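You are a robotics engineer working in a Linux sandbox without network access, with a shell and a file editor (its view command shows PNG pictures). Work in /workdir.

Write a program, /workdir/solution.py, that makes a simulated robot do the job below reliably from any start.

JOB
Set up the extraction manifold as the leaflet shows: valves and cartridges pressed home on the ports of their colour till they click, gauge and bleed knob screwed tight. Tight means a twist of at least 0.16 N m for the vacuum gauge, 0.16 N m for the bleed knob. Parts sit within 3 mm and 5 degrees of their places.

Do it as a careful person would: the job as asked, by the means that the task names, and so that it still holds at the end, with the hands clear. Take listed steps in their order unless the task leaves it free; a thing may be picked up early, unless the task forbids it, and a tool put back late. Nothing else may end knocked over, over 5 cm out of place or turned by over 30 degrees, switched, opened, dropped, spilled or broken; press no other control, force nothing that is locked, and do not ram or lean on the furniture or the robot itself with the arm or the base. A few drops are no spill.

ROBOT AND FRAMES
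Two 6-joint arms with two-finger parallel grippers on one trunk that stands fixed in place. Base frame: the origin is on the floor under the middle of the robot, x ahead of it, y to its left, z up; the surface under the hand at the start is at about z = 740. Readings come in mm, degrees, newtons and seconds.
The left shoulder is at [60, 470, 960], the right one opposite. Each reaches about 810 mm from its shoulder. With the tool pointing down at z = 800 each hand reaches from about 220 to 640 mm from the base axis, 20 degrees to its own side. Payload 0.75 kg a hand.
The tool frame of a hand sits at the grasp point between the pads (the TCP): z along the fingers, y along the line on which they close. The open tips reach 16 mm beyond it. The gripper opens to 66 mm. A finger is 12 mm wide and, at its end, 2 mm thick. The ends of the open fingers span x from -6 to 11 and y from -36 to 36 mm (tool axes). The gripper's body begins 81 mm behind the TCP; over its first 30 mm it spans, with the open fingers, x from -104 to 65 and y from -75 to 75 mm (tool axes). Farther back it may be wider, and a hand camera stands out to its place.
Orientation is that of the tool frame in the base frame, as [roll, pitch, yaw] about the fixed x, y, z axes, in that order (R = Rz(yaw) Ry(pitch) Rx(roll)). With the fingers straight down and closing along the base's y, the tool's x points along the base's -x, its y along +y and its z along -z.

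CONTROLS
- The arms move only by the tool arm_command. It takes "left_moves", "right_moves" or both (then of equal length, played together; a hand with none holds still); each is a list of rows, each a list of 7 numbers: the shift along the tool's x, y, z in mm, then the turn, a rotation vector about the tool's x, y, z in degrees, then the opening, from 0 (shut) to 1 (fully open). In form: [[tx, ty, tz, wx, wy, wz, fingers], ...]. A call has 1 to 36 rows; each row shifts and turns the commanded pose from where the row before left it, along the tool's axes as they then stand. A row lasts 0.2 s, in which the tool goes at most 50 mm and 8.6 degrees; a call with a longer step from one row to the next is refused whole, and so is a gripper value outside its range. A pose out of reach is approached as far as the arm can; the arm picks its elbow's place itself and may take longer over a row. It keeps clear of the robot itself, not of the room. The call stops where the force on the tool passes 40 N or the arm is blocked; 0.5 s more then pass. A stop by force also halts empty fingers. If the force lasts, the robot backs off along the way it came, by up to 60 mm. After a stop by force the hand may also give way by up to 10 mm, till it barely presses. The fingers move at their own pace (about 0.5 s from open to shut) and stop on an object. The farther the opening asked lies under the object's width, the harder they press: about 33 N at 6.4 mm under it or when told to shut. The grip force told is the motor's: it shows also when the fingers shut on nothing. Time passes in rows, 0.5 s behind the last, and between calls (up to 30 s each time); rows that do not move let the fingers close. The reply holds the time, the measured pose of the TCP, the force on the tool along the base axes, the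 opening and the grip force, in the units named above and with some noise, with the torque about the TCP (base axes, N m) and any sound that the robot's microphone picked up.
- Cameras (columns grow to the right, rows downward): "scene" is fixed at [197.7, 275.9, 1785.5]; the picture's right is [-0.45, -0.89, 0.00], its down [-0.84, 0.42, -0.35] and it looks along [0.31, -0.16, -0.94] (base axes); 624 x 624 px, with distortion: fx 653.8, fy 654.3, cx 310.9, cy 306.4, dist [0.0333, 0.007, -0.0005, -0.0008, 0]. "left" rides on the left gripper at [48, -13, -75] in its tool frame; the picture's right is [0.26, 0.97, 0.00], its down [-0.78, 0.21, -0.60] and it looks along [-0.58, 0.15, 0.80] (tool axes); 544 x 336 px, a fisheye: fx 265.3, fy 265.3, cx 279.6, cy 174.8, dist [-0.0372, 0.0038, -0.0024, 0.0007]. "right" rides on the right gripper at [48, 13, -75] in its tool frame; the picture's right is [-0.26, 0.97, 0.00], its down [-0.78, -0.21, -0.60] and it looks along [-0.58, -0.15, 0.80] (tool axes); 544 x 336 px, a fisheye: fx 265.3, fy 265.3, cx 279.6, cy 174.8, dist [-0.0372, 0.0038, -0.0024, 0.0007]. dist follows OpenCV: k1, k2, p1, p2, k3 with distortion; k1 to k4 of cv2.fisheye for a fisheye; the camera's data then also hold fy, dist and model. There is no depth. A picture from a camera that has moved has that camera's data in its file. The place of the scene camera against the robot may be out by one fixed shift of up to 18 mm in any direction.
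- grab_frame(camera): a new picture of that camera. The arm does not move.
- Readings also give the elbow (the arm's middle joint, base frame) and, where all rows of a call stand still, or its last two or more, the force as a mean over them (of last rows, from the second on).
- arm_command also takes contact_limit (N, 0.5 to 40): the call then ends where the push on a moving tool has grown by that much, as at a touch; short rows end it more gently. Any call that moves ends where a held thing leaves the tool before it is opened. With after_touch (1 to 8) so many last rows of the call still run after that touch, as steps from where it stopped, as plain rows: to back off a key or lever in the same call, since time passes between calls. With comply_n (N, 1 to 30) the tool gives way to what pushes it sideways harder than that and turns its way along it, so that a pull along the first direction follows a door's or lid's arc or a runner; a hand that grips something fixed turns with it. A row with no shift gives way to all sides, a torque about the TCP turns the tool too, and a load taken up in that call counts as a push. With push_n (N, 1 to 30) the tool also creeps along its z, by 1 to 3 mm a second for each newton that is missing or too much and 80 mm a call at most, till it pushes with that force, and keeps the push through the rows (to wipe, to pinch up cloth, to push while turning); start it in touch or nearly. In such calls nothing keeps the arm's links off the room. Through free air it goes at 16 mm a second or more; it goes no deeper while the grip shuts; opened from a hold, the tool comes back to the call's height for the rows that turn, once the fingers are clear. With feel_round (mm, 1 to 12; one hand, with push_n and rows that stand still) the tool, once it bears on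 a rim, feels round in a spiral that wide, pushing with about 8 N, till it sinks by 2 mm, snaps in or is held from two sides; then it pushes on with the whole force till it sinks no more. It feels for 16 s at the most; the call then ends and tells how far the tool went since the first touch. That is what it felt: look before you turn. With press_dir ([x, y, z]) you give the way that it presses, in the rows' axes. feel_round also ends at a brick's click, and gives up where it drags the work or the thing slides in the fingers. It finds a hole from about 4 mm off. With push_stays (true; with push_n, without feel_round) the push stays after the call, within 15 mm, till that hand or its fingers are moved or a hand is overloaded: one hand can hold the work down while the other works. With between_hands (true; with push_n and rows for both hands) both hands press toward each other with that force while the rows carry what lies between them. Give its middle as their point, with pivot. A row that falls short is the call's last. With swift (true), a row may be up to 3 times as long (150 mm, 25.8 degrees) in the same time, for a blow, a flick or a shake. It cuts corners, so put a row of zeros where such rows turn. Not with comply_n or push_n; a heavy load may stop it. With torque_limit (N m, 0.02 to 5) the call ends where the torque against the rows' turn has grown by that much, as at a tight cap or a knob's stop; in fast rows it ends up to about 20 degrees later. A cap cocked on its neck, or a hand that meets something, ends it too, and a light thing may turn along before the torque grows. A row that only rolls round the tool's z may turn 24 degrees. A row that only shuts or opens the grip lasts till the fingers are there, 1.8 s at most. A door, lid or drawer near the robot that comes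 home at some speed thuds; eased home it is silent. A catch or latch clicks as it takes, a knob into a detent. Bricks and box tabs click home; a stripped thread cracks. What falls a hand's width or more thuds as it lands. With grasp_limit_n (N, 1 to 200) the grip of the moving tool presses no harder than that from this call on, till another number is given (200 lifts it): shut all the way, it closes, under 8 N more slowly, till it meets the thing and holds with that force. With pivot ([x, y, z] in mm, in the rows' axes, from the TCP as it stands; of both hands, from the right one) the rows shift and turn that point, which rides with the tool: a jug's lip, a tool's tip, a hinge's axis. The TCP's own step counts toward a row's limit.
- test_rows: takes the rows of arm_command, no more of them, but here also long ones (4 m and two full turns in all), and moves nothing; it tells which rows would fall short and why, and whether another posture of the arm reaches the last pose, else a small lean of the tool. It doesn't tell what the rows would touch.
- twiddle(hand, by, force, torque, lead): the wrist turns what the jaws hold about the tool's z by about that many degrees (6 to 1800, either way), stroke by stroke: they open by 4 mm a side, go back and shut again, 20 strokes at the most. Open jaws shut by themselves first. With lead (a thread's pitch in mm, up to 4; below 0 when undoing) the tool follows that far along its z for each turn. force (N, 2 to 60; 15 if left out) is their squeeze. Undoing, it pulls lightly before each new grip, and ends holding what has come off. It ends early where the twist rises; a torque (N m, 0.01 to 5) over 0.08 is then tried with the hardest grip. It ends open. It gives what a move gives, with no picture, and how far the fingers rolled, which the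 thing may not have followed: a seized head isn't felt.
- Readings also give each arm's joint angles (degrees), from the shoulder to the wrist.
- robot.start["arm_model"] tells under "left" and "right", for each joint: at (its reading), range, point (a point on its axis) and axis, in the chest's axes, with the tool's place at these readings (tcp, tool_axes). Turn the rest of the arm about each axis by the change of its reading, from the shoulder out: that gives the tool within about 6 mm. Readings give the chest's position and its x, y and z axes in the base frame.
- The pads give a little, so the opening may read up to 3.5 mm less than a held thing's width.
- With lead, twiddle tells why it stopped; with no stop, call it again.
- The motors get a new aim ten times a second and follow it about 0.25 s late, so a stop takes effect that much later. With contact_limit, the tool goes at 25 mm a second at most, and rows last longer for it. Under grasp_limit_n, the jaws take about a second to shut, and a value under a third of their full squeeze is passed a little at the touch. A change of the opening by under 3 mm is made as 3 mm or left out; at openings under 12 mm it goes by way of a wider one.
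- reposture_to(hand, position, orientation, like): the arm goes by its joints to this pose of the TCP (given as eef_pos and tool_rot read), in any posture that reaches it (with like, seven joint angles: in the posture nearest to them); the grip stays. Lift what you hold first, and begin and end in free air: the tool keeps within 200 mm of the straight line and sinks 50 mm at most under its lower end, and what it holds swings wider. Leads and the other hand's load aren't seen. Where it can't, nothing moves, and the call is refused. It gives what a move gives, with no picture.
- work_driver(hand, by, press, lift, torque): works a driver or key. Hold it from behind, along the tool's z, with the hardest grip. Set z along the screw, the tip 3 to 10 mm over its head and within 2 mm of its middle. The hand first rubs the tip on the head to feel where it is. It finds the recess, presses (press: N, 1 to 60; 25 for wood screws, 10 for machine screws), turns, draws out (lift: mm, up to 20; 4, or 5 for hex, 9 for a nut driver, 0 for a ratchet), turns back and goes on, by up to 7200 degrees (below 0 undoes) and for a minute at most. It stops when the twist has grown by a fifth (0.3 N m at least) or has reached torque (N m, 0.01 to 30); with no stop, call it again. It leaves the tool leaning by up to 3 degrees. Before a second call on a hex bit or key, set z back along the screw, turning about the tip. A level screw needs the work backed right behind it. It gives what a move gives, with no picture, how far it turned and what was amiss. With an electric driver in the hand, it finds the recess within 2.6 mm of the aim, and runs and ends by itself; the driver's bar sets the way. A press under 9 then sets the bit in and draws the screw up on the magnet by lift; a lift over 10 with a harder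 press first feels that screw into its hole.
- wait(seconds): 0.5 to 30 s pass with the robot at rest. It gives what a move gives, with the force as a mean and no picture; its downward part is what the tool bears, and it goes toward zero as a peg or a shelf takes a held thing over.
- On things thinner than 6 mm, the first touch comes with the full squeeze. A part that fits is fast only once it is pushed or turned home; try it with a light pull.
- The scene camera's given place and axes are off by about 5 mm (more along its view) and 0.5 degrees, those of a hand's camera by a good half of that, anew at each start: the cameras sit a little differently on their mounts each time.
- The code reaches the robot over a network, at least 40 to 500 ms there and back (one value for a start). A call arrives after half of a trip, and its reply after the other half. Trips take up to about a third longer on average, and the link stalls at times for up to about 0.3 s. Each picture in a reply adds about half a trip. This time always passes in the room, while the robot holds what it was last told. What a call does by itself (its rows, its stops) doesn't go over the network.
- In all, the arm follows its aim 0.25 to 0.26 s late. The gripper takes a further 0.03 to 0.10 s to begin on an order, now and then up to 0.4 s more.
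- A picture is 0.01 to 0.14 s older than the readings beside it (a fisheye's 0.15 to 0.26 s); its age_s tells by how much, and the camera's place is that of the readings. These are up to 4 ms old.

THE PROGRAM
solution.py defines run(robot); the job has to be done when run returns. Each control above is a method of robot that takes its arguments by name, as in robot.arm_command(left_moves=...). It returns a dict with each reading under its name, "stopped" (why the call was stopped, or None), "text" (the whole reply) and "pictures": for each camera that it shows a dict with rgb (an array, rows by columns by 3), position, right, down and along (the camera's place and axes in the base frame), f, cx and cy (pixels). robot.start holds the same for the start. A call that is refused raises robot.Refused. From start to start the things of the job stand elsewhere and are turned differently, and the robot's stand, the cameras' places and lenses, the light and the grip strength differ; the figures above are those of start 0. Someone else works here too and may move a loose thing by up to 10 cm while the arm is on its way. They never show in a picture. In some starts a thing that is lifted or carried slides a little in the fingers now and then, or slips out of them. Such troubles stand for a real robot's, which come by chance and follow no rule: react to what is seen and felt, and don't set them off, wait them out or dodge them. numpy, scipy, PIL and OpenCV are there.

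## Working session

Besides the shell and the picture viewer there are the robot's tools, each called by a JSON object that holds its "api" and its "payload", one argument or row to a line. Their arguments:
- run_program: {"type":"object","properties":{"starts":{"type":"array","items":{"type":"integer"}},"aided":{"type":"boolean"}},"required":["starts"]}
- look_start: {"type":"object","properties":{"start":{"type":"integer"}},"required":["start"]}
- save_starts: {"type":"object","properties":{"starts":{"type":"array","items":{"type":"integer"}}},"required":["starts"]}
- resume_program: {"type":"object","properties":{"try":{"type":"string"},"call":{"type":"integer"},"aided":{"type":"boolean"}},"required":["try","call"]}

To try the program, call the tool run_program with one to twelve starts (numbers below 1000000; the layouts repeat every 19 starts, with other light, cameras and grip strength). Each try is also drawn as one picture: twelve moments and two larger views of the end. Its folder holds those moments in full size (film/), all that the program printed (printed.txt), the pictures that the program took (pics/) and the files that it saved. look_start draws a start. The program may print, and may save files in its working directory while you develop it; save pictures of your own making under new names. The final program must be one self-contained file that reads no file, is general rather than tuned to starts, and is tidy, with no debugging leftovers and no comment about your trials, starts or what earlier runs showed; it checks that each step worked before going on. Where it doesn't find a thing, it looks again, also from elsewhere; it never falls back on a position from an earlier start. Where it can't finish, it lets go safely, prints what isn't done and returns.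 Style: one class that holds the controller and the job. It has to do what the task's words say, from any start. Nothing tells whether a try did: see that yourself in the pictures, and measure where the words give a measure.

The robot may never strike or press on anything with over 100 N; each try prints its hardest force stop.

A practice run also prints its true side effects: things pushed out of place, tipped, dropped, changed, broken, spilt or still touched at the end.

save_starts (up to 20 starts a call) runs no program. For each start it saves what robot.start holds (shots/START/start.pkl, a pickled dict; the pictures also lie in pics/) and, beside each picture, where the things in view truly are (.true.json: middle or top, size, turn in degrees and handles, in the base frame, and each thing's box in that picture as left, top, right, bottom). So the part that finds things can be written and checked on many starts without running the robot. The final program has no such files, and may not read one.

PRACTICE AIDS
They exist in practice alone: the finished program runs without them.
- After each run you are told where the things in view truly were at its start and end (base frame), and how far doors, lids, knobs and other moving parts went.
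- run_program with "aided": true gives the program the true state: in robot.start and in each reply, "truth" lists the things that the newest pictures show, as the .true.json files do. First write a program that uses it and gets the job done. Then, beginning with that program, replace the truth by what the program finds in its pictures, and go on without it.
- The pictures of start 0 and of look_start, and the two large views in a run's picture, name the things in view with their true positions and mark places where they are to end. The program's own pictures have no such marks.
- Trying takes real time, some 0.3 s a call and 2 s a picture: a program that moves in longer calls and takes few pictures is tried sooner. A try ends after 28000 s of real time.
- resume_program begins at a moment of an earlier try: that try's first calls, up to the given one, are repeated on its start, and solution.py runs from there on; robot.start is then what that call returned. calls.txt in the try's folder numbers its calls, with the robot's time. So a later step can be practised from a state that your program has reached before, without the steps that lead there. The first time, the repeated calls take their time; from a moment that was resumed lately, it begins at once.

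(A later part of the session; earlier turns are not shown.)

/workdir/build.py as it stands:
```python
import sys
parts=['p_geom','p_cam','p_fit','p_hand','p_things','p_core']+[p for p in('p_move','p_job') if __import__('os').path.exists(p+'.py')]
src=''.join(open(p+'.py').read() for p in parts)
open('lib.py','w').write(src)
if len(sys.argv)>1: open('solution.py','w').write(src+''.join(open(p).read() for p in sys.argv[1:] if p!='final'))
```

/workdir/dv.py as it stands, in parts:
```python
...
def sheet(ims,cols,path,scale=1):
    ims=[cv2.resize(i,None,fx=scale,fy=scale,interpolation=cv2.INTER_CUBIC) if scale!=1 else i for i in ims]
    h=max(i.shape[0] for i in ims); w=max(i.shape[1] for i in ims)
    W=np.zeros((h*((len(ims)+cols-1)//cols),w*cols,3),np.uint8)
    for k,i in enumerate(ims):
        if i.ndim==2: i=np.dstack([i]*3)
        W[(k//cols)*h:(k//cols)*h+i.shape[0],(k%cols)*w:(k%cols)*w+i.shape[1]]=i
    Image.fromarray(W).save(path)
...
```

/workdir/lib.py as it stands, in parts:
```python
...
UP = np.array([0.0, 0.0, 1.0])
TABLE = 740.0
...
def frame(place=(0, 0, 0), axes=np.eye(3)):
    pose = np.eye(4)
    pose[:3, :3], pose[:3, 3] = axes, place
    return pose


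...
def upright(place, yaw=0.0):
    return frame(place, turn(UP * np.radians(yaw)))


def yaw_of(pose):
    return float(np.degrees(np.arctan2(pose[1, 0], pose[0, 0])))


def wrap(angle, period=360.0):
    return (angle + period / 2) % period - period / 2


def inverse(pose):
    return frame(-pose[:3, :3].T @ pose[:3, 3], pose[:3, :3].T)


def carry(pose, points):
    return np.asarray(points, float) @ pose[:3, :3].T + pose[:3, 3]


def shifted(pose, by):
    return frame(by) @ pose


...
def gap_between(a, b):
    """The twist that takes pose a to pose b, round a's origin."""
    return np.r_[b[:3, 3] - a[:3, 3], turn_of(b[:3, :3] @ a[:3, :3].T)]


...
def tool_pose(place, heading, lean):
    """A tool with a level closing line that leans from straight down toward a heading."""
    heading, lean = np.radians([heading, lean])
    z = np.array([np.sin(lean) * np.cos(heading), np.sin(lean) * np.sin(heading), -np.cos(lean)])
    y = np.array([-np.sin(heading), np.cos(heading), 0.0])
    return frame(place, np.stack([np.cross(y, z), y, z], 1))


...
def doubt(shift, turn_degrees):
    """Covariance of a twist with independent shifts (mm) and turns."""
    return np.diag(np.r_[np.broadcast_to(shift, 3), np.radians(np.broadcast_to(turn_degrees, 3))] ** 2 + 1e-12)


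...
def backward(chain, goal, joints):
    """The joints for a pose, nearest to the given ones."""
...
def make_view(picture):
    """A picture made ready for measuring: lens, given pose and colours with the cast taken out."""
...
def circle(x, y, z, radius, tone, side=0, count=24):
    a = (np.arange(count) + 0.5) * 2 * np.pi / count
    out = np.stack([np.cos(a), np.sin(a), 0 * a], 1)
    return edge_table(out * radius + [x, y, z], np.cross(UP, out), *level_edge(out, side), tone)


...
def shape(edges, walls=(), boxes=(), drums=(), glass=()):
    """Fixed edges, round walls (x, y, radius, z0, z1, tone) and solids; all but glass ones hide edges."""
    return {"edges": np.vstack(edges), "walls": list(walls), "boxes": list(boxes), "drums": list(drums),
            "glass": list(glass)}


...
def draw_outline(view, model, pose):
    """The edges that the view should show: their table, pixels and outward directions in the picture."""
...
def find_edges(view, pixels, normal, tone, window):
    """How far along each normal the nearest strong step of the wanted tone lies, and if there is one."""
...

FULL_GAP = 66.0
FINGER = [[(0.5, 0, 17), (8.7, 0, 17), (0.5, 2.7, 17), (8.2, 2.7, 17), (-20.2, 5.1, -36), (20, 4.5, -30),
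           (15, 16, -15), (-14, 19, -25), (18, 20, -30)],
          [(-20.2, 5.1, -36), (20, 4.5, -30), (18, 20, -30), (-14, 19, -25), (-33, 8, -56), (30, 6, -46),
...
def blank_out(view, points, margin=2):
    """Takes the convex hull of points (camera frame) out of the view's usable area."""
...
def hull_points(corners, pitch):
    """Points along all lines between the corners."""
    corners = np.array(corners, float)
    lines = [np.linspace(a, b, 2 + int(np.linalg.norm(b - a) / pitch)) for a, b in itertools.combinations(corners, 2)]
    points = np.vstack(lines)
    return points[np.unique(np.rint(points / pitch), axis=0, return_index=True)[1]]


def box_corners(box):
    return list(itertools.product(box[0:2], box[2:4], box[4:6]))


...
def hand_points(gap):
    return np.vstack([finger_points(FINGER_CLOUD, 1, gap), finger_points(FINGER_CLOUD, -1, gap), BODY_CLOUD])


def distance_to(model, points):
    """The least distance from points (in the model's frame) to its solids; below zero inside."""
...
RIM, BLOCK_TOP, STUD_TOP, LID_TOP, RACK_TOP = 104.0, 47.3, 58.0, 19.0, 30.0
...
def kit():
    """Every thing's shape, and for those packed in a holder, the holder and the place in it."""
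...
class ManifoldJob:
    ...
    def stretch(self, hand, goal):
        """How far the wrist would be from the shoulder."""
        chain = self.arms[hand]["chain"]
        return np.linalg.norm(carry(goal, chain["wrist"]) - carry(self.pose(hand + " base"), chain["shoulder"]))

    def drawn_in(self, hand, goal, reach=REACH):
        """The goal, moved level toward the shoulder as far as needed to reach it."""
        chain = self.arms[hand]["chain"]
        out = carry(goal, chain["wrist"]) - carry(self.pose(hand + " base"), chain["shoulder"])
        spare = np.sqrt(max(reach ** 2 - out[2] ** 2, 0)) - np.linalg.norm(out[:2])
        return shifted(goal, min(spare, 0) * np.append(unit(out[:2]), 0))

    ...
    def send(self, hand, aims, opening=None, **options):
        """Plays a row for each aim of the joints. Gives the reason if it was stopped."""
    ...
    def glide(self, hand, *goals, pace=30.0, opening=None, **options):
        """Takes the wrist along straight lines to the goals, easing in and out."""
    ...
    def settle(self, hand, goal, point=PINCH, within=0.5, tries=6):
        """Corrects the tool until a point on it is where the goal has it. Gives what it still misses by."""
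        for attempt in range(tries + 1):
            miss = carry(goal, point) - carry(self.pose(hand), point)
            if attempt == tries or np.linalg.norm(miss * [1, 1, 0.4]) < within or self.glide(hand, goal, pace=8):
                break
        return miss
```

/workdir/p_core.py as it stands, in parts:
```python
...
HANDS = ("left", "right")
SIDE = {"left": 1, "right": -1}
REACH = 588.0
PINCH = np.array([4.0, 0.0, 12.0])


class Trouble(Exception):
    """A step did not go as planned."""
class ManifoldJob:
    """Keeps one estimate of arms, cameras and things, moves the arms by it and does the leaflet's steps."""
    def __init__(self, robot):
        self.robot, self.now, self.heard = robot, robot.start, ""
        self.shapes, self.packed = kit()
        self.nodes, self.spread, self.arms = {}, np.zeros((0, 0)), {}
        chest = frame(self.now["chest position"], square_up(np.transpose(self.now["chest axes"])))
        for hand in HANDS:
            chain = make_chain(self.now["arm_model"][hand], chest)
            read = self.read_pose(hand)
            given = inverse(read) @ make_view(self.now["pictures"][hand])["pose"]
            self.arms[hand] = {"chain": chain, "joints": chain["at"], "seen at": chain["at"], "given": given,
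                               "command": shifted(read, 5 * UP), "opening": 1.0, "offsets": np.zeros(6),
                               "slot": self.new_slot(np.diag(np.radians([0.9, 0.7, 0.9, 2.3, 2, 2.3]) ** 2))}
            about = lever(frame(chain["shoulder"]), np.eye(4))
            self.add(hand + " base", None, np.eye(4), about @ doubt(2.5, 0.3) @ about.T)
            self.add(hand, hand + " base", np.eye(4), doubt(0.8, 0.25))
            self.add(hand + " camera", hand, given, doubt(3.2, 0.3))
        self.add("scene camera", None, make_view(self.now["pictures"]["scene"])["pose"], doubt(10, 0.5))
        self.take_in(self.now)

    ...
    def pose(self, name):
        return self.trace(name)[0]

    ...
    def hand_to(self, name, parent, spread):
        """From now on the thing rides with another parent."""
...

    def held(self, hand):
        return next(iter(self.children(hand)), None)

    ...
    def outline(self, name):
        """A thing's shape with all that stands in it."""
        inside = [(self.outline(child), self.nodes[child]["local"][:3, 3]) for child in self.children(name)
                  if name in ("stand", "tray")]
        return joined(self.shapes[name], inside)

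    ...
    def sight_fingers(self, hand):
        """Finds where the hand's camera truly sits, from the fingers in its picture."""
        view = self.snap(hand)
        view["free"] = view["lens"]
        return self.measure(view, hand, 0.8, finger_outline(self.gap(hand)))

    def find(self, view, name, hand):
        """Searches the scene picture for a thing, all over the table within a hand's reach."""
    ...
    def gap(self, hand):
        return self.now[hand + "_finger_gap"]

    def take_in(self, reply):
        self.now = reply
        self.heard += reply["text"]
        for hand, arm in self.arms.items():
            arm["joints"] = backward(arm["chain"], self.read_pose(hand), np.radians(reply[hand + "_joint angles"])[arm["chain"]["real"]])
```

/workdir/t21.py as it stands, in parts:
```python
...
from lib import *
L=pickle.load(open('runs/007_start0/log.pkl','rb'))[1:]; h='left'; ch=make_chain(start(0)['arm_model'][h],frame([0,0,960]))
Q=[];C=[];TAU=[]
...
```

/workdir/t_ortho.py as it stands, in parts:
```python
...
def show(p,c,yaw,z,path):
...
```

{"api": "run_program", "payload": {
  "starts": [0],
  "aided": true
}}

```text
start 0: the program ran to its end; ended at 337 s after 183 calls; force stops 0; side effects: none; picture: runs/008_start0/film.png
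truly, at the start (base frame, mm): vial rack middle [391.0, 325.0, 781.0], turned -103.0 degrees; amber vial middle [555.0, 358.0, 782.0], turned -115.0 degrees; amber vial middle [536.0, 317.0, 782.0], turned -115.0 degrees; amber vial middle [517.0, 275.0, 782.0], turned -115.0 degrees; amber vial middle [497.0, 233.0, 782.0], turned -115.0 degrees; manifold lid middle [739.0, 365.0, 760.0], turned -97.0 degrees; flow valve middle [463.0, -269.0, 764.0], turned -110.0 degrees; flow valve middle [495.0, -183.0, 764.0], turned -110.0 degrees; flow valve middle [447.0, -312.0, 764.0], turned -110.0 degrees; flow valve middle [479.0, -226.0, 764.0], turned -110.0 degrees; extraction cartridge middle [526.0, -243.0, 786.0], turned -110.0 degrees; extraction cartridge middle [494.0, -329.0, 787.0], turned -110.0 degrees; extraction cartridge middle [542.0, -200.0, 786.0], turned -110.0 degrees; extraction cartridge middle [510.0, -286.0, 787.0], turned -110.0 degrees; vacuum gauge middle [613.0, -227.0, 757.0], turned -79.0 degrees; bleed knob middle [661.0, -311.0, 750.0], turned -106.0 degrees
truly, at the end (base frame, mm): vial rack middle [391.0, 325.0, 781.0], turned -103.0 degrees; amber vial middle [555.0, 358.0, 782.0], turned -115.0 degrees; amber vial middle [536.0, 317.0, 782.0], turned -115.0 degrees; amber vial middle [517.0, 275.0, 782.0], turned -115.0 degrees; amber vial middle [497.0, 233.0, 782.0], turned -115.0 degrees; manifold lid middle [739.0, 365.0, 760.0], turned -97.0 degrees; flow valve middle [495.0, -183.0, 764.0], turned -110.0 degrees; flow valve middle [447.0, -312.0, 764.0], turned -110.0 degrees; extraction cartridge middle [494.0, -329.0, 787.0], turned -110.0 degrees; extraction cartridge middle [510.0, -286.0, 787.0], turned -110.0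 degrees; vacuum gauge middle [613.0, -227.0, 757.0], turned -79.0 degrees; bleed knob middle [661.0, -311.0, 750.0], turned -106.0 degrees; glass vacuum tank middle [535.0, 40.0, 792.0], turned -90.0 degrees; leaflet middle [819.0, -20.0, 873.0], turned -96.0 degrees; vial block middle [526.0, 296.0, 749.0], turned -115.0 degrees; cartridge block middle [494.0, -256.0, 749.0], turned -110.0 degrees
53  0.81] [ 0.19  0.1  -0.07]
left 537 (0, 1, -3) [ 0.88 -0.88  0.89] [2.34 2.93 1.82] [-0.24 -1.13 -2.02] [-0.32  0.62 -1.11] [-0.06 -0.1  -0.08]
left 537 (0, 0, -3) [-0.92 -0.3  -0.41] [-0.52 -0.8  -0.01] [ 0.32  1.19 -0.19] [-0.42 -0.6  -0.51] [ 0.  -0.1  0. ]
  drift [-0.2 -0.2  0.2] 188.9
right 585 (0, 0, 0) [ 1.96 -0.03  0.2 ] [-0.04 -0.79 -6.01] [-1.4  -0.35 -1.71] [-1.13 -0.73 -1.3 ] [ 0.12 -0.16  0.1 ]
right 583 (0, 0, -10) [-0.   -0.53 -1.5 ] [0.62 1.14 2.6 ] [0.3 0.7 2.2] [-0.58 -0.69 -0.7 ] [-0.06  0.08  0.2 ]
right 583 (2, -2, 0) [0.22 0.92 1.3 ] [-0.83 -0.53 -4.1 ] [-0.11  0.11 -1.6 ] [1.69 0.89 4.8 ] [ 0.04  0.41 -0.19]
right 582 (-1, 0, -3) [ 0.  -0.5 -0. ] [-0.03  0.41  0.8 ] [-0.83 -1.23 -0.4 ] [0.56 0.23 2.6 ] [-0.11  0.29 -0.16]
right 582 (0, 1, -3) [ 0.25 -0.67 -1.  ] [2.23 0.92 3.91] [-0.42 -0.54 -2.4 ] [-0.85  0.09 -1.2 ] [ 0.05 -0.21 -0.04]
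right 582 (0, 0, -3) [-0.4   0.67 -1.5 ] [-0.83  1.1  -1.  ] [-1.46 -1.42 -4.7 ] [ 0.13 -0.03  0.5 ] [ 0.15  0.11 -0.03]
  drift [0.4 0.3 0.6] 242.7
right 375 (0, 0, 0) [-0.59  0.4   1.12] [ 1.93 -1.15  0.7 ] [-1.02  0.5  -0.31] [ 2.14 -0.78  1.41] [-0.1   0.17  0.1 ]
right 372 (0, 0, -10) [-1.17  1.7  -2.02] [ 0.14 -0.52 -0.69] [1.73 1.23 1.91] [-1.75  0.56  0.51] [0.09 0.17 0.41]
right 373 (2, -2, 0) [ 0.2  -1.14 -0.41] [ 0.22  0.   -0.09] [0.1  1.15 0.21] [ 0.19 -0.28 -0.4 ] [-0.07 -0.04 -0.06]
right 371 (-1, 0, -3) [-2.04 -0.47  0.29] [-0.3  -1.16 -0.19] [ 1.91 -1.56 -1.21] [-0.77  0.3  -0.82] [ 0.08 -0.3  -0.26]
right 371 (0, 1, -3) [-0.22  0.09 -0.41] [-0.29  0.63  1.41] [-0.6  -0.58  0.39] [ 0.12 -0.13  0.8 ] [-0.  -0.   0.5]
right 370 (0, 0, -3) [0.79 0.86 0.41] [ 0.29 -0.58 -0.4 ] [ 0.65 -0.4   0.01] [-0.74  0.53 -0.61] [-0.09 -0.17 -0.21]
  drift [0.4 0.5 0.5] 289.3
right 580 (0, 0, 0) [ 0.96 -0.07 -0.68] [-2.58  0.14 -2.44] [-0.93  0.13 -3.3 ] [ 0.06 -0.61 -2.02] [ 0.09 -0.19 -0.06]
right 577 (0, 0, -10) [ 0.93 -0.3   2.11] [0.14 0.49 3.61] [0.91 0.42 1.01] [ 0.32 -0.19 -2.49] [-0.07  0.07  0.1 ]
right 577 (2, -2, 0) [0.33 1.02 1.72] [ 0.82 -0.86  1.42] [ 0.2  -1.76  0.18] [ 0.02 -0.49  0.31] [-0.02  0.12 -0.14]
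right 576 (-1, 0, -3) [0.66 0.1  2.42] [-2.29 -0.26 -1.84] [0.5  2.28 2.22] [ 0.57  0.53 -0.6 ] [-0.11 -0.11 -0.13]
right 576 (0, 1, -3) [ 1.3   0.57 -3.01] [0.33 0.43 0.62] [-0.82 -0.34 -0.42] [0.97 0.02 0.12] [-0.11  0.32  0.03]
right 576 (0, 0, -3) [-1.84 -0.19 -0.61] [ 0.42 -1.61  0.4 ] [-0.03  1.17  0.88] [-0.25  0.51 -1.08] [-0.09  0.19  0.16]
  drift [0.2 0.1 0.9] 336.9
```

```bash
cd /workdir && cat > x2.py <<'E'

def run(robot):
    import pickle
    np.set_printoptions(precision=1,suppress=True,linewidth=200)
    j=ManifoldJob(robot); out={}
    for h,p,hd,ln in (('left',(537,145,900),-35,20),('left',(537,0,900),-45,32),('right',(570,-73,880),38,22),('right',(537,35,900),46,40)):
        if h=='right' and j.pose('left')[1,3]<450: j.glide('left',tool_pose((250,500,1030),0,0))
        g0=tool_pose(p,hd,ln); arm=j.arms[h]
        for mode,(gain,dz,hold) in enumerate(((0.6,1.5,0),(0.9,1.5,0),(0.6,0,0),(0.6,1.5,8),(0.6,3,0))):
            j.glide(h,shifted(g0,[0,0,40])); j.glide(h,shifted(g0,[0,0,15]),pace=8); g=shifted(g0,[0,0,15]); o=[]
            for k in range(10):
                m=carry(g,PINCH)-carry(j.pose(h),PINCH); o.append(m); g=shifted(g,[0,0,-dz])
                c=shifted(arm['command'],m*[gain,gain,.25]+[0,0,-dz])
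                j.send(h,[backward(arm['chain'],c,arm['joints'])]+[None]*hold)
            o=np.array(o); out[h,p,mode]=o
            print(h,round(j.stretch(h,g)),mode,'lat',np.linalg.norm(o[:,:2],axis=1),'z',o[:,2])
    pickle.dump(out,open('log.pkl','wb'))
E
python3 build.py x2.py
```

```text
(no output)
```

{"api": "run_program", "payload": {
  "starts": [0],
  "aided": true
}}

```text
start 0: the program ran to its end; ended at 360 s after 241 calls; force stops 0; side effects: none; picture: runs/009_start0/film.png
truly, at the start (base frame, mm): vial rack middle [391.0, 325.0, 781.0], turned -103.0 degrees; amber vial middle [555.0, 358.0, 782.0], turned -115.0 degrees; amber vial middle [536.0, 317.0, 782.0], turned -115.0 degrees; amber vial middle [517.0, 275.0, 782.0], turned -115.0 degrees; amber vial middle [497.0, 233.0, 782.0], turned -115.0 degrees; manifold lid middle [739.0, 365.0, 760.0], turned -97.0 degrees; flow valve middle [463.0, -269.0, 764.0], turned -110.0 degrees; flow valve middle [495.0, -183.0, 764.0], turned -110.0 degrees; flow valve middle [447.0, -312.0, 764.0], turned -110.0 degrees; flow valve middle [479.0, -226.0, 764.0], turned -110.0 degrees; extraction cartridge middle [526.0, -243.0, 786.0], turned -110.0 degrees; extraction cartridge middle [494.0, -329.0, 787.0], turned -110.0 degrees; extraction cartridge middle [542.0, -200.0, 786.0], turned -110.0 degrees; extraction cartridge middle [510.0, -286.0, 787.0], turned -110.0 degrees; vacuum gauge middle [613.0, -227.0, 757.0], turned -79.0 degrees; bleed knob middle [661.0, -311.0, 750.0], turned -106.0 degrees
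truly, at the end (base frame, mm): vial rack middle [391.0, 325.0, 781.0], turned -103.0 degrees; amber vial middle [555.0, 358.0, 782.0], turned -115.0 degrees; amber vial middle [536.0, 317.0, 782.0], turned -115.0 degrees; amber vial middle [517.0, 275.0, 782.0], turned -115.0 degrees; amber vial middle [497.0, 233.0, 782.0], turned -115.0 degrees; manifold lid middle [739.0, 365.0, 760.0], turned -97.0 degrees; flow valve middle [495.0, -183.0, 764.0], turned -110.0 degrees; flow valve middle [447.0, -312.0, 764.0], turned -110.0 degrees; extraction cartridge middle [526.0, -243.0, 786.0], turned -110.0 degrees; extraction cartridge middle [494.0, -329.0, 787.0], turned -110.0 degrees; extraction cartridge middle [542.0, -200.0, 786.0], turned -110.0 degrees; extraction cartridge middle [510.0, -286.0, 787.0], turned -110.0 degrees; vacuum gauge middle [613.0, -227.0, 757.0], turned -79.0 degrees; bleed knob middle [661.0, -311.0, 750.0], turned -106.0 degrees; glass vacuum tank middle [535.0, 40.0, 792.0], turned -90.0 degrees; leaflet middle [819.0, -20.0, 873.0], turned -96.0 degrees
left 525 0 lat [0.7 1.4 1.8 1.6 0.5 0.5 0.3 0.5 1.1 0.7] z [-2.2 -4.  -4.  -4.5 -0.7 -1.9 -2.7 -3.8 -3.9 -3.2]
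left 525 1 lat [1.1 0.7 0.2 0.9 3.2 1.8 0.3 0.1 0.9 0.3] z [-1.  -3.9 -5.8 -6.2 -8.4 -4.4 -1.4 -2.7 -2.4 -3.5]
left 529 2 lat [1.8 1.6 0.6 0.5 0.5 0.5 1.1 1.2 0.5 0.3] z [-0.7 -0.5  2.3  2.4  2.3  2.4  2.4  2.1 -0.1 -0.7]
left 525 3 lat [1.5 2.1 0.5 0.7 0.3 0.6 0.5 0.5 1.  1.1] z [-2.4 -2.5 -0.  -1.4 -1.6 -1.4 -2.8 -3.  -1.5 -2.6]
left 521 4 lat [1.  1.5 2.  1.  0.6 1.2 0.5 0.5 1.  1.6] z [ 0.6 -2.7 -4.2 -3.1 -2.7 -2.  -5.  -5.2 -6.5 -4.9]
left 575 0 lat [1.7 0.8 0.2 0.3 2.5 1.4 0.2 0.3 0.2 0.4] z [ 3.1 -1.6 -5.1 -6.8 -9.3 -4.8 -1.  -0.7 -0.5 -2.1]
left 575 1 lat [0.8 1.9 0.2 0.3 1.5 1.  0.3 1.2 3.  0.5] z [-3.6 -5.8 -0.   0.3  2.8 -0.1 -4.6 -7.4 -9.2 -1.3]
left 578 2 lat [1.1 0.8 0.1 0.2 1.3 0.8 0.5 1.  1.2 1. ] z [ 4.6  5.7  5.9  5.8  5.1  1.7  0.8 -3.4 -3.8 -2.5]
left 575 3 lat [1.2 0.4 1.5 0.6 0.2 0.4 0.3 0.5 0.4 0.1] z [-2.6 -6.7 -8.6 -3.5 -2.2 -3.  -2.9 -1.6 -2.6 -4.1]
left 572 4 lat [1.1 0.9 1.6 1.4 0.8 1.7 0.9 0.8 0.9 0.9] z [-2.9 -3.7 -5.8 -4.9 -1.   1.2 -2.3 -5.7 -6.  -2.8]
right 581 0 lat [0.8 0.9 1.1 0.5 0.4 0.7 0.6 0.9 1.1 0.9] z [-2.9 -4.3 -4.3 -0.5 -1.7 -3.6 -2.  -0.5 -1.8 -1.9]
right 581 1 lat [1.1 1.5 1.  1.3 1.3 1.7 2.  0.9 0.4 0.4] z [ 4.9  4.1  2.5  0.9 -0.9 -3.1 -4.7  1.4  0.1 -1.4]
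right 584 2 lat [1.2 1.3 0.8 0.8 0.7 0.4 0.5 0.6 1.1 1.3] z [-1.6 -2.9 -1.6  0.1  0.2  0.2  0.2  0.1 -2.6 -3. ]
right 581 3 lat [1.2 0.8 1.5 1.3 0.3 0.1 0.4 0.7 0.7 1.2] z [-3.9 -7.2 -8.4 -4.2 -2.2 -1.8 -0.7 -2.1  0.3 -0.7]
right 579 4 lat [1.1 1.2 1.9 0.  1.4 1.5 1.1 1.5 2.4 0.5] z [-1.7 -2.5 -4.1 -0.1  2.9 -0.  -3.3 -7.3 -7.8 -3.4]
right 574 0 lat [1.7 1.4 0.3 0.2 0.4 0.6 0.5 0.3 0.4 0.5] z [ 1.9  0.4 -1.3 -3.1 -4.9 -4.2 -4.5 -2.9 -4.  -2.8]
right 574 1 lat [0.8 0.8 0.8 0.6 0.4 1.4 1.7 1.2 1.2 0.6] z [-0.  -1.4 -2.9 -4.5 -6.4 -8.8 -7.8  0.5 -0.7 -3.1]
right 577 2 lat [0.8 0.7 0.6 0.6 0.5 0.5 0.9 1.1 1.2 1.2] z [-0.9 -1.2 -1.4 -1.4 -1.4 -1.5 -1.7 -1.8 -1.8 -1.7]
right 574 3 lat [1.4 1.2 0.5 0.2 0.1 0.8 0.8 0.8 1.  1.3] z [-2.5 -3.8 -2.  -2.1 -2.8 -0.6 -2.3 -3.8 -5.2 -6.7]
right 572 4 lat [0.1 0.1 0.5 1.5 0.6 0.6 0.3 0.8 1.9 0.4] z [-1.3 -4.4 -5.6 -8.6 -3.8 -4.  -7.  -7.6 -8.2 -5.4]
```

```bash
cd /workdir && cat >> p_move.py <<'E'

    def trim(self, hand, goal, point=PINCH, within=0.5, tries=8):
        """Nudges the command sideways until a point on the tool is over where the goal has it."""
        arm = self.arms[hand]
        for attempt in range(tries + 1):
            miss = (carry(goal, point) - carry(self.pose(hand), point)) * [1, 1, 0]
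            if attempt == tries or np.linalg.norm(miss) < within:
                return np.linalg.norm(miss)
            self.send(hand, [backward(arm["chain"], shifted(arm["command"], 0.6 * miss), arm["joints"])])

    def set_fingers(self, hand, opening, **options):
        self.send(hand, [None], opening, **options)

    def travel(self, hand, goal, **options):
        """Goes over everything on the table to a pose in free air."""
        start, held = self.pose(hand), self.held(hand)
        top = max(self.pose(name)[2, 3] + height_of(self.shapes[name]) for name in self.things() if name != held)
        level = top + 30 + (start[2, 3] - self.pose(held)[2, 3] if held else 20)
        ways = [self.drawn_in(hand, shifted(pose, UP * (level - pose[2, 3]))) for pose in (start, goal) if pose[2, 3] < level - 5]
        if np.linalg.norm((goal - start)[:2, 3]) < 30:
            ways = []
        if self.glide(hand, *ways, self.drawn_in(hand, goal), **options):
            raise Trouble(f"the {hand} arm was stopped on its way")

    def park(self, hand):
        shoulder = self.arms[hand]["chain"]["shoulder"]
        heading = SIDE[hand] * 70
        goal = upright(shoulder, heading) @ tool_pose((200, 0, 70), 0, 0)
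        if np.linalg.norm((goal - self.pose(hand))[:3, 3]) > 40:
            self.travel(hand, tool_pose(shoulder + [230, 0, 70], 0, 0))
            self.glide(hand, goal, pace=45)
E
python3 - <<'E'
s=open('/workdir/p_core.py').read()
s=s.replace('''    def held(self, hand):''','''    def things(self):
        return [name for name in self.nodes if name in self.shapes]

    def held(self, hand):''')
s=s.replace('''"lens"''','''"lens"''')
open('/workdir/p_core.py','w').write(s)
s=open('/workdir/p_hand.py').read()
s+='''

def height_of(model):
    return max(solid[-1] for solid in model["boxes"] + model["drums"] + model["glass"])


def pinch_pose(point, heading, lean):
    return tool_pose(point, heading, lean) @ frame(-PINCH)


def backed_off(goal, height):
    """A pose that much higher, from which the hand's camera sees what the goal pinches."""
    return shifted(goal, UP * height - np.append(goal[:2, 2], 0) / -goal[2, 2] * max(height - 35, 0))
'''
s=s.replace("FULL_GAP = 66.0\n","FULL_GAP = 66.0\nPINCH = np.array([3.5, 0.0, 11.0])\n")
open('/workdir/p_hand.py','w').write(s)
s=open('/workdir/p_core.py').read().replace("PINCH = np.array([4.0, 0.0, 12.0])\n","")
open('/workdir/p_core.py','w').write(s)
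s=open('/workdir/p_move.py').read()
s=s.replace("""        top = max(self.pose(name)[2, 3] + height_of(self.shapes[name]) for name in self.things() if name != held)
""","""        top = max([TABLE + RIM] + [self.pose(name)[2, 3] + height_of(self.shapes[name]) for name in self.things() if name != held])
""")
open('/workdir/p_move.py','w').write(s)
E
cat > p_job.py <<'E'

    # ------------------------------------------------------------ finding things

    def survey(self):
        for hand in HANDS:
            self.park(hand)
            for opening in (FULL_GAP, 30):
                self.set_fingers(hand, opening)
                self.sight_fingers(hand)
        view = self.snap("scene")
        for name, hand in OWNERS.items():
            if not self.find(view, name, hand):
                raise Trouble(f"the {name} was not found")

    def look(self, hand, *names):
        """Measures things in a new picture of a hand's camera, the held one first. Gives those that were seen."""
        view, held, seen = self.snap(hand), self.held(hand), []
        if held:
            if self.measure(view, held):
                seen.append(held)
            to_camera = inverse(self.pose(view["camera"])) @ self.pose(held)
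            for corners in solid_corners(self.shapes[held]):
                blank_out(view, carry(to_camera, corners))
        return seen + [name for name in names if self.measure(view, name)]

    # ------------------------------------------------------------ planning a hold

    def room(self, goal, gap, places):
        """The least distance from the hand to the table and to the things at these places."""
        points = carry(goal, hand_points(gap))
        return min([points[:, 2].min() - TABLE] + [distance_to(self.shapes[name], carry(inverse(pose), points))
                                                   for name, pose in places.items()
                                                   if np.linalg.norm((pose - goal)[:3, 3]) < 330])

    def rate_hold(self, hand, point, heading, lean, lift, gap, places):
        goal = pinch_pose(point, heading, lean)
        if max(self.stretch(hand, goal), self.stretch(hand, shifted(goal, UP * lift))) > REACH:
            return -100.0
        way = point - self.arms[hand]["chain"]["shoulder"]
        return min(self.room(goal, gap, places), 7) - 0.02 * abs(wrap(heading - np.degrees(np.arctan2(way[1], way[0]))))

    def plan(self, hand, name, target):
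        """Picks the lean and both headings with most room and least lean, for taking a thing to a target."""
        hold, source = HOLDS[name.split()[0] if "vial" in name else name.split()[-1]], self.pose(name)
        places = {other: self.pose(other) for other in self.things() if other != name}
        ends = [(carry(source, UP * hold["at"]), hold["lift"], hold["width"] + 12), (carry(target, UP * hold["at"]), hold["drop"], hold["width"] + 6)]
        options = []
        for lean in range(hold["lean"], 62, 4):
            def rate(end, heading):
                return self.rate_hold(hand, end[0], heading, lean, end[1], end[2], places)
            if name == "lid":
                pairs = [(yaw_of(source) + side, yaw_of(target) + side) for side in (90, -90)]
            elif name == "rack":
                pairs = [(heading + wrap(yaw_of(source) - yaw_of(target), 180), heading) for heading in range(-70, 71, 5)]
            else:
                pairs = [[max(range(-85, 86, 5), key=lambda heading: rate(end, heading)) for end in ends]]
            options += [(rate(ends[0], first) + rate(ends[1], second) - 0.08 * lean, lean, first, second) for first, second in pairs]
        score, lean, first, second = max(options)
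        if score < -20:
            raise Trouble(f"the {name} is out of reach")
        return {**hold, "lean": lean, "from": first - yaw_of(source), "to": second, "score": score}

    # ------------------------------------------------------------ picking up and putting down

    def pick(self, hand, name, hold):
        parent = self.nodes[name]["parent"]
        mark = parent if parent in ("stand", "tray") else name

        def goal():
            return pinch_pose(carry(self.pose(name), UP * hold["at"]), hold["from"] + yaw_of(self.pose(name)), hold["lean"])

        above = height_of(self.shapes[name]) - hold["at"] + 14
        self.travel(hand, backed_off(goal(), above + 70), opening=FULL_GAP)
        for height in (above + 25, above):
            if mark not in self.look(hand, mark):
                raise Trouble(f"the {mark} is not where it was")
            self.glide(hand, self.drawn_in(hand, backed_off(goal(), height), REACH + 8), pace=15, opening=hold["width"] + 12 if height == above else None)
        self.look(hand, mark)
        self.glide(hand, goal(), pace=8)
        self.look(hand, mark)
        self.settle(hand, goal(), within=1.0, tries=3)
        self.trim(hand, goal())
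        self.set_fingers(hand, 0)
        if abs(self.gap(hand) - hold["width"] + 1.5) > 3:
            raise Trouble(f"the {name} is not in the fingers")
        self.hand_to(name, hand, doubt(0.8, 1.5))
        self.look(hand)
        self.glide(hand, shifted(self.pose(hand), UP * hold["lift"]), pace=8)
        self.look(hand)

    def goal_for(self, hand, target, heading):
        """The tool's pose at which the held thing is at the target; a round thing may be turned to suit the heading."""
        name = self.held(hand)
        goal = target @ inverse(self.nodes[name]["local"])
        off = heading - np.degrees(np.arctan2(-goal[0, 1], goal[1, 1]))
        off = {"lid": 0, "rack": 180 * np.rint(off / 180)}.get(name, off)
        return target @ upright((0, 0, 0), off) @ inverse(self.nodes[name]["local"])

    def bring(self, hand, hold, base, at, marks):
        """Brings the held thing just over its place on a base thing."""
        def goal(height):
            return shifted(self.goal_for(hand, self.pose(base) @ frame(at), hold["to"]), UP * height)

        self.travel(hand, backed_off(goal(hold["drop"]), 60))
        self.look(hand, *marks)
        self.glide(hand, goal(hold["drop"]), pace=12)
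        self.look(hand, *marks)
        return goal

    def let_go(self, hand, base, hold):
        name = self.held(hand)
        self.set_fingers(hand, hold["width"] + 6)
        self.hand_to(name, base, doubt(1.0, 1.5))
        self.glide(hand, self.drawn_in(hand, shifted(self.pose(hand), UP * 45)), pace=8)
        self.glide(hand, self.drawn_in(hand, backed_off(self.pose(hand), 45)), opening=FULL_GAP)
E
python3 - <<'E'
s=open('/workdir/p_things.py').read()
s+='''

OWNERS = {"tank": "left", "rack": "left", "stand": "left", "lid": "left", "tray": "right", "gauge": "right", "knob": "right"}
# How each kind of thing is held: height of the pinch, width there, least lean, straight lift and straight drop.
HOLDS = {"rack": {"at": 73, "width": 16, "lean": 16, "lift": 20, "drop": 106},
         "vial": {"at": 64, "width": 22, "lean": 16, "lift": 22, "drop": 40},
         "knob": {"at": 12, "width": 26, "lean": 16, "lift": 20, "drop": 20},
         "gauge": {"at": 25, "width": 44, "lean": 16, "lift": 20, "drop": 20},
         "lid": {"at": 31, "width": 13, "lean": 16, "lift": 20, "drop": 20},
         "valve": {"at": 21, "width": 16.5, "lean": 20, "lift": 20, "drop": 20},
         "cartridge": {"at": 38, "width": 15.6, "lean": 20, "lift": 20, "drop": 20}}
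'''
open('/workdir/p_things.py','w').write(s)
s=open('/workdir/p_hand.py').read()
s+='''

def solid_corners(model):
    """For each solid, points that span it."""
    ring = [(np.cos(a), np.sin(a)) for a in np.arange(12) * np.pi / 6]
    return [hull_points(box_corners(box), 25) for box in model["boxes"] + model["glass"]] + [
        np.array([(x + radius * c, y + radius * s, z) for c, s in ring for z in (z0, z1)]) for x, y, radius, z0, z1 in model["drums"]]
'''
open('/workdir/p_hand.py','w').write(s)
E
cat > d_dev.py <<'E'

import pickle, base64, time, zlib
np.set_printoptions(precision=1,suppress=True,linewidth=200)
def overlay(view,items,scale=2):
    im=cv2.resize((255*(view['rgb']/255.)**.8).astype(np.uint8),None,fx=scale,fy=scale,interpolation=cv2.INTER_CUBIC)
    for model,pose in items:
        t,px,n=draw_outline(view,model,pose)
        if not len(t): continue
        miss,found=find_edges(view,px,n,t[:,15:],1.5)
        for p,m,f in zip(px,miss,found):
            cv2.circle(im,tuple(np.rint(((p+.5)*scale-.5)*16).astype(int)),16,(0,255,0) if f and abs(m)<1 else (255,0,255),-1,cv2.LINE_AA,4)
    return im
class Spy:
    def __init__(s,robot): s.r=robot; s.n=0; s.start=robot.start; s.Refused=robot.Refused; s.truth=robot.start.get('truth'); s.calls=[]
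    def __getattr__(s,k):
        def f(**kw):
            r=getattr(s.r,k)(**kw); s.n+=1
            if r.get('truth'): s.truth=r['truth']
            s.calls.append((s.n,k,kw,{a:b for a,b in r.items() if a!='pictures'}))
            if k!='grab_frame':
                ex=[l for l in r['text'].split('\n') if l and not l.startswith(('left_','right_','time','chest','left joints','right joints'))]
                if ex or r['stopped']: print(f'   [{s.n}] t={r["time"]} stopped={r["stopped"]}',ex)
            return r
        return f
TN={'vial':'amber vial','rack':'vial rack','lid':'manifold lid','valve':'flow valve','cartridge':'extraction cartridge','gauge':'vacuum gauge','knob':'bleed knob','tank':'glass vacuum tank'}
class Dev(ManifoldJob):
    def __init__(s,robot,state=None):
        robot=Spy(robot); s.shots=[]
        if state:
            s.__dict__.update(pickle.loads(zlib.decompress(base64.b64decode(state)))); s.robot=robot; robot.n=s.n0; s.shapes,s.packed=kit()
            if 'left_eef_pos' in robot.start: s.take_in(robot.start)
        else: ManifoldJob.__init__(s,robot)
    def state(s):
        d={k:v for k,v in s.__dict__.items() if k not in('robot','shots','shapes','packed','view')}; d['now']={k:v for k,v in s.now.items() if k!='pictures'}; d['n0']=s.robot.n; return d
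    def mark(s,tag):
        open(f'state_{s.robot.n}.txt','w').write(base64.b64encode(zlib.compress(pickle.dumps(s.state()))).decode()); print(f'== MARK {tag} call {s.robot.n} t={s.now["time"]}')
    def snap(s,camera):
        v=ManifoldJob.snap(s,camera); s.shots.append(dict(n=s.robot.n,view={k:x for k,x in v.items() if k!='image'},state=zlib.compress(pickle.dumps(s.state())),truth=s.robot.truth,items=[])); return v
    def true(s,name):
        k=[v for a,v in TN.items() if a in name]; T=[t for t in s.robot.truth or [] if k and t['name']==k[0]]
        if not T: return ''
        c=carry(s.pose(name),UP*height_of(s.shapes[name])/2); t=min(T,key=lambda t:np.linalg.norm(c-t['centre']))
        return f"true {t['centre']} yaw {t['yaw']} tilt {t['tilt']} z {t['foot_top_z']} est-true {c-t['centre']}"
    def measure(s,view,name,least=0.6,model=None):
        global locate
        got=[]; keep=locate
        def spy(*a):
            got.append(keep(*a)); return got[-1]
        locate=spy; cam=view['camera']; a=inverse(s.pose(cam))@s.pose(name); c0=s.pose(cam)
        ok=ManifoldJob.measure(s,view,name,least,model); locate=keep; f=got[0]
        b=inverse(s.pose(cam))@s.pose(name); d=gap_between(c0@a,c0@b)
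        print(f"  [{s.robot.n}] {cam[:5]} {name}: {'ok' if ok else 'FAIL'}",f and f"{f['share']:.2f} n{f['count']} s{f['surprise']:.0f}",d[:3],np.degrees(d[3:]), s.true(name) if name in s.shapes and (s.nodes[name]['parent'] in HANDS or not ok) else '')
        s.shots[-1]['items'].append((name,model or s.outline(name),b if ok or not f else inverse(c0)@f['pose'],ok,view['free']))
        return ok
    def plan(s,*a):
        h=ManifoldJob.plan(s,*a); print('plan',a[1],{k:round(float(v),1) for k,v in h.items()}); return h
    def tell(s,tag,hand,goal=None):
        p=s.pose(hand); n=s.held(hand)
        print(f"[{s.robot.n}] {tag}: t={s.now['time']} pinch",carry(p,PINCH),'miss',None if goal is None else carry(goal,PINCH)-carry(p,PINCH),'F',s.now.get(hand+'_mean force',s.now[hand+'_contact_force']),'T',s.now[hand+'_wrist_torque'],'gap',s.gap(hand),s.now[hand+'_grasp_force'])
    def done(s):
        for x in s.shots: x['items']=[(a,b,c,d,np.packbits(e)) for a,b,c,d,e in x['items']]
        pickle.dump(dict(shots=s.shots,calls=s.robot.calls),open('log.pkl','wb'))
def guarded(robot,f,state=None):
    j=Dev(robot,state)
    try: f(j)
    except Exception:
        import traceback; print(traceback.format_exc()[-900:])
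    j.mark('end'); j.done(); print('\n'*3000)
E
cat > build.py <<'E'
import sys,re
parts=['p_geom','p_cam','p_fit','p_hand','p_things','p_core','p_move','p_job']
src=''.join(open(p+'.py').read() for p in parts)
open('lib.py','w').write(src)
def piece(p):
    if p=='final': return open('p_run.py').read()
    if p.endswith('.txt'): return f'\nSTATE="{open(p).read()}"\n'
    return open(p).read()
if len(sys.argv)>1: open('solution.py','w').write(src+('' if 'final' in sys.argv else '\nSTATE=None\n'+open('d_dev.py').read())+''.join(piece(p) for p in sys.argv[1:]))
E
cat > show.py <<'E'
# python3 show.py run n1 n2 ... | a-b   -> v/a.png ; option s=scale c=cols raw=1 crop=u0,v0,u1,v1
import sys
from dv import *
from lib import *
exec(open('vz.py').read())
run=glob.glob(f'runs/{sys.argv[1]}*')[0]; L=pickle.load(open(run+'/log.pkl','rb'))['shots']; o=dict(a.split('=') for a in sys.argv[2:] if '=' in a); want=[]
for a in sys.argv[2:]:
    if '=' not in a: b=[int(x) for x in a.split('-')]; want+=range(b[0],b[-1]+1)
sc=float(o.get('s',1)); ims=[]
for x in L:
    if x['n'] not in want: continue
    v=x['view']; v['image']=make_view(dict(rgb=v['rgb'],right=[1,0,0],down=[0,1,0],along=[0,0,1],position=[0,0,0],f=1,cx=0,cy=0))['image']; v['pose']=np.eye(4); k=max(2,int(np.ceil(sc)))
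    im=cv2.resize((255*(v['rgb']/255.)**.75).astype(np.uint8),None,fx=k,fy=k,interpolation=cv2.INTER_CUBIC)
    for name,model,pose,ok,free in ([] if 'raw' in o else x['items']):
        v['free']=np.unpackbits(free)[:v['rgb'].size//3].reshape(v['rgb'].shape[:2])>0
        t,px,n=draw_outline(v,model,pose)
        if not len(t): continue
        miss,found=find_edges(v,px,n,t[:,15:],1.5)
        for p,m,f in zip(px,miss,found): cv2.circle(im,tuple(np.rint(((p+.5)*k-.5)*16).astype(int)),int(17*k/sc),((0,255,0) if ok else (0,200,255)) if f and abs(m)<1 else (255,0,255),-1,cv2.LINE_AA,4)
    if 'crop' in o: c=[int(a)*k for a in o['crop'].split(',')]; im=im[c[1]:c[3],c[0]:c[2]]
    im=np.ascontiguousarray(cv2.resize(im,None,fx=sc/k,fy=sc/k,interpolation=cv2.INTER_AREA)); cv2.putText(im,str(x['n']),(4,18),0,.6,(255,255,0),2); ims.append(im)
sheet(ims,int(o.get('c',3)),'v/a.png')
E
cat > x3.py <<'E'
def job(j):
    j.survey(); j.mark('surveyed'); h='left'
    at=(0,0,6)
    hold=j.plan(h,'rack',j.pose('tank')@frame(at)); j.pick(h,'rack',hold); j.tell('picked',h); j.mark('picked')
    goal=j.bring(h,hold,'tank',at,['tank']); j.mark('brought')
    for z in (102,92,70,40,15,6,0,-5):
        j.glide(h,goal(z),pace=6); j.tell(f'z{z}',h,goal(z))
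        if z==102: j.trim(h,goal(z)); j.tell('trim',h,goal(z))
        if z in(102,70,6,-5): j.look(h,'tank')
    j.let_go(h,'tank',hold); j.look(h,'tank','rack'); print(j.nodes['rack']['local'][:3,3],j.true('rack')); j.mark('rack in')
def run(robot): guarded(robot,job,STATE)
E
python3 build.py x3.py
```

```text
(no output)
```

{"api": "run_program", "payload": {
  "starts": [0],
  "aided": true
}}

```text
start 0: the program ran to its end; ended at 129 s after 63 calls; force stops 2, the hardest at 48 N; side effects: none; picture: runs/010_start0/film.png
truly, at the start (base frame, mm): vial rack middle [391.0, 325.0, 781.0], turned -103.0 degrees; amber vial middle [555.0, 358.0, 782.0], turned -115.0 degrees; amber vial middle [536.0, 317.0, 782.0], turned -115.0 degrees; amber vial middle [517.0, 275.0, 782.0], turned -115.0 degrees; amber vial middle [497.0, 233.0, 782.0], turned -115.0 degrees; manifold lid middle [739.0, 365.0, 760.0], turned -97.0 degrees; flow valve middle [463.0, -269.0, 764.0], turned -110.0 degrees; flow valve middle [495.0, -183.0, 764.0], turned -110.0 degrees; flow valve middle [447.0, -312.0, 764.0], turned -110.0 degrees; flow valve middle [479.0, -226.0, 764.0], turned -110.0 degrees; extraction cartridge middle [526.0, -243.0, 786.0], turned -110.0 degrees; extraction cartridge middle [494.0, -329.0, 787.0], turned -110.0 degrees; extraction cartridge middle [542.0, -200.0, 786.0], turned -110.0 degrees; extraction cartridge middle [510.0, -286.0, 787.0], turned -110.0 degrees; vacuum gauge middle [613.0, -227.0, 757.0], turned -79.0 degrees; bleed knob middle [661.0, -311.0, 750.0], turned -106.0 degrees
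truly, at the end (base frame, mm): vial rack middle [538.0, 59.0, 838.0], turned -91.0 degrees; amber vial middle [555.0, 358.0, 782.0], turned -115.0 degrees; amber vial middle [536.0, 317.0, 782.0], turned -115.0 degrees; amber vial middle [517.0, 275.0, 782.0], turned -115.0 degrees; amber vial middle [497.0, 233.0, 782.0], turned -115.0 degrees; manifold lid middle [739.0, 365.0, 760.0], turned -97.0 degrees; flow valve middle [463.0, -269.0, 764.0], turned -110.0 degrees; flow valve middle [495.0, -183.0, 764.0], turned -110.0 degrees; flow valve middle [447.0, -312.0, 764.0], turned -110.0 degrees; flow valve middle [479.0, -226.0, 764.0], turned -110.0 degrees; extraction cartridge middle [526.0, -243.0, 786.0], turned -110.0 degrees; extraction cartridge middle [494.0, -329.0, 787.0], turned -110.0 degrees; extraction cartridge middle [542.0, -200.0, 786.0], turned -110.0 degrees; extraction cartridge middle [510.0, -286.0, 787.0], turned -110.0 degrees; vacuum gauge middle [613.0, -227.0, 757.0], turned -79.0 degrees; bleed knob middle [661.0, -311.0, 750.0], turned -106.0 degrees
```

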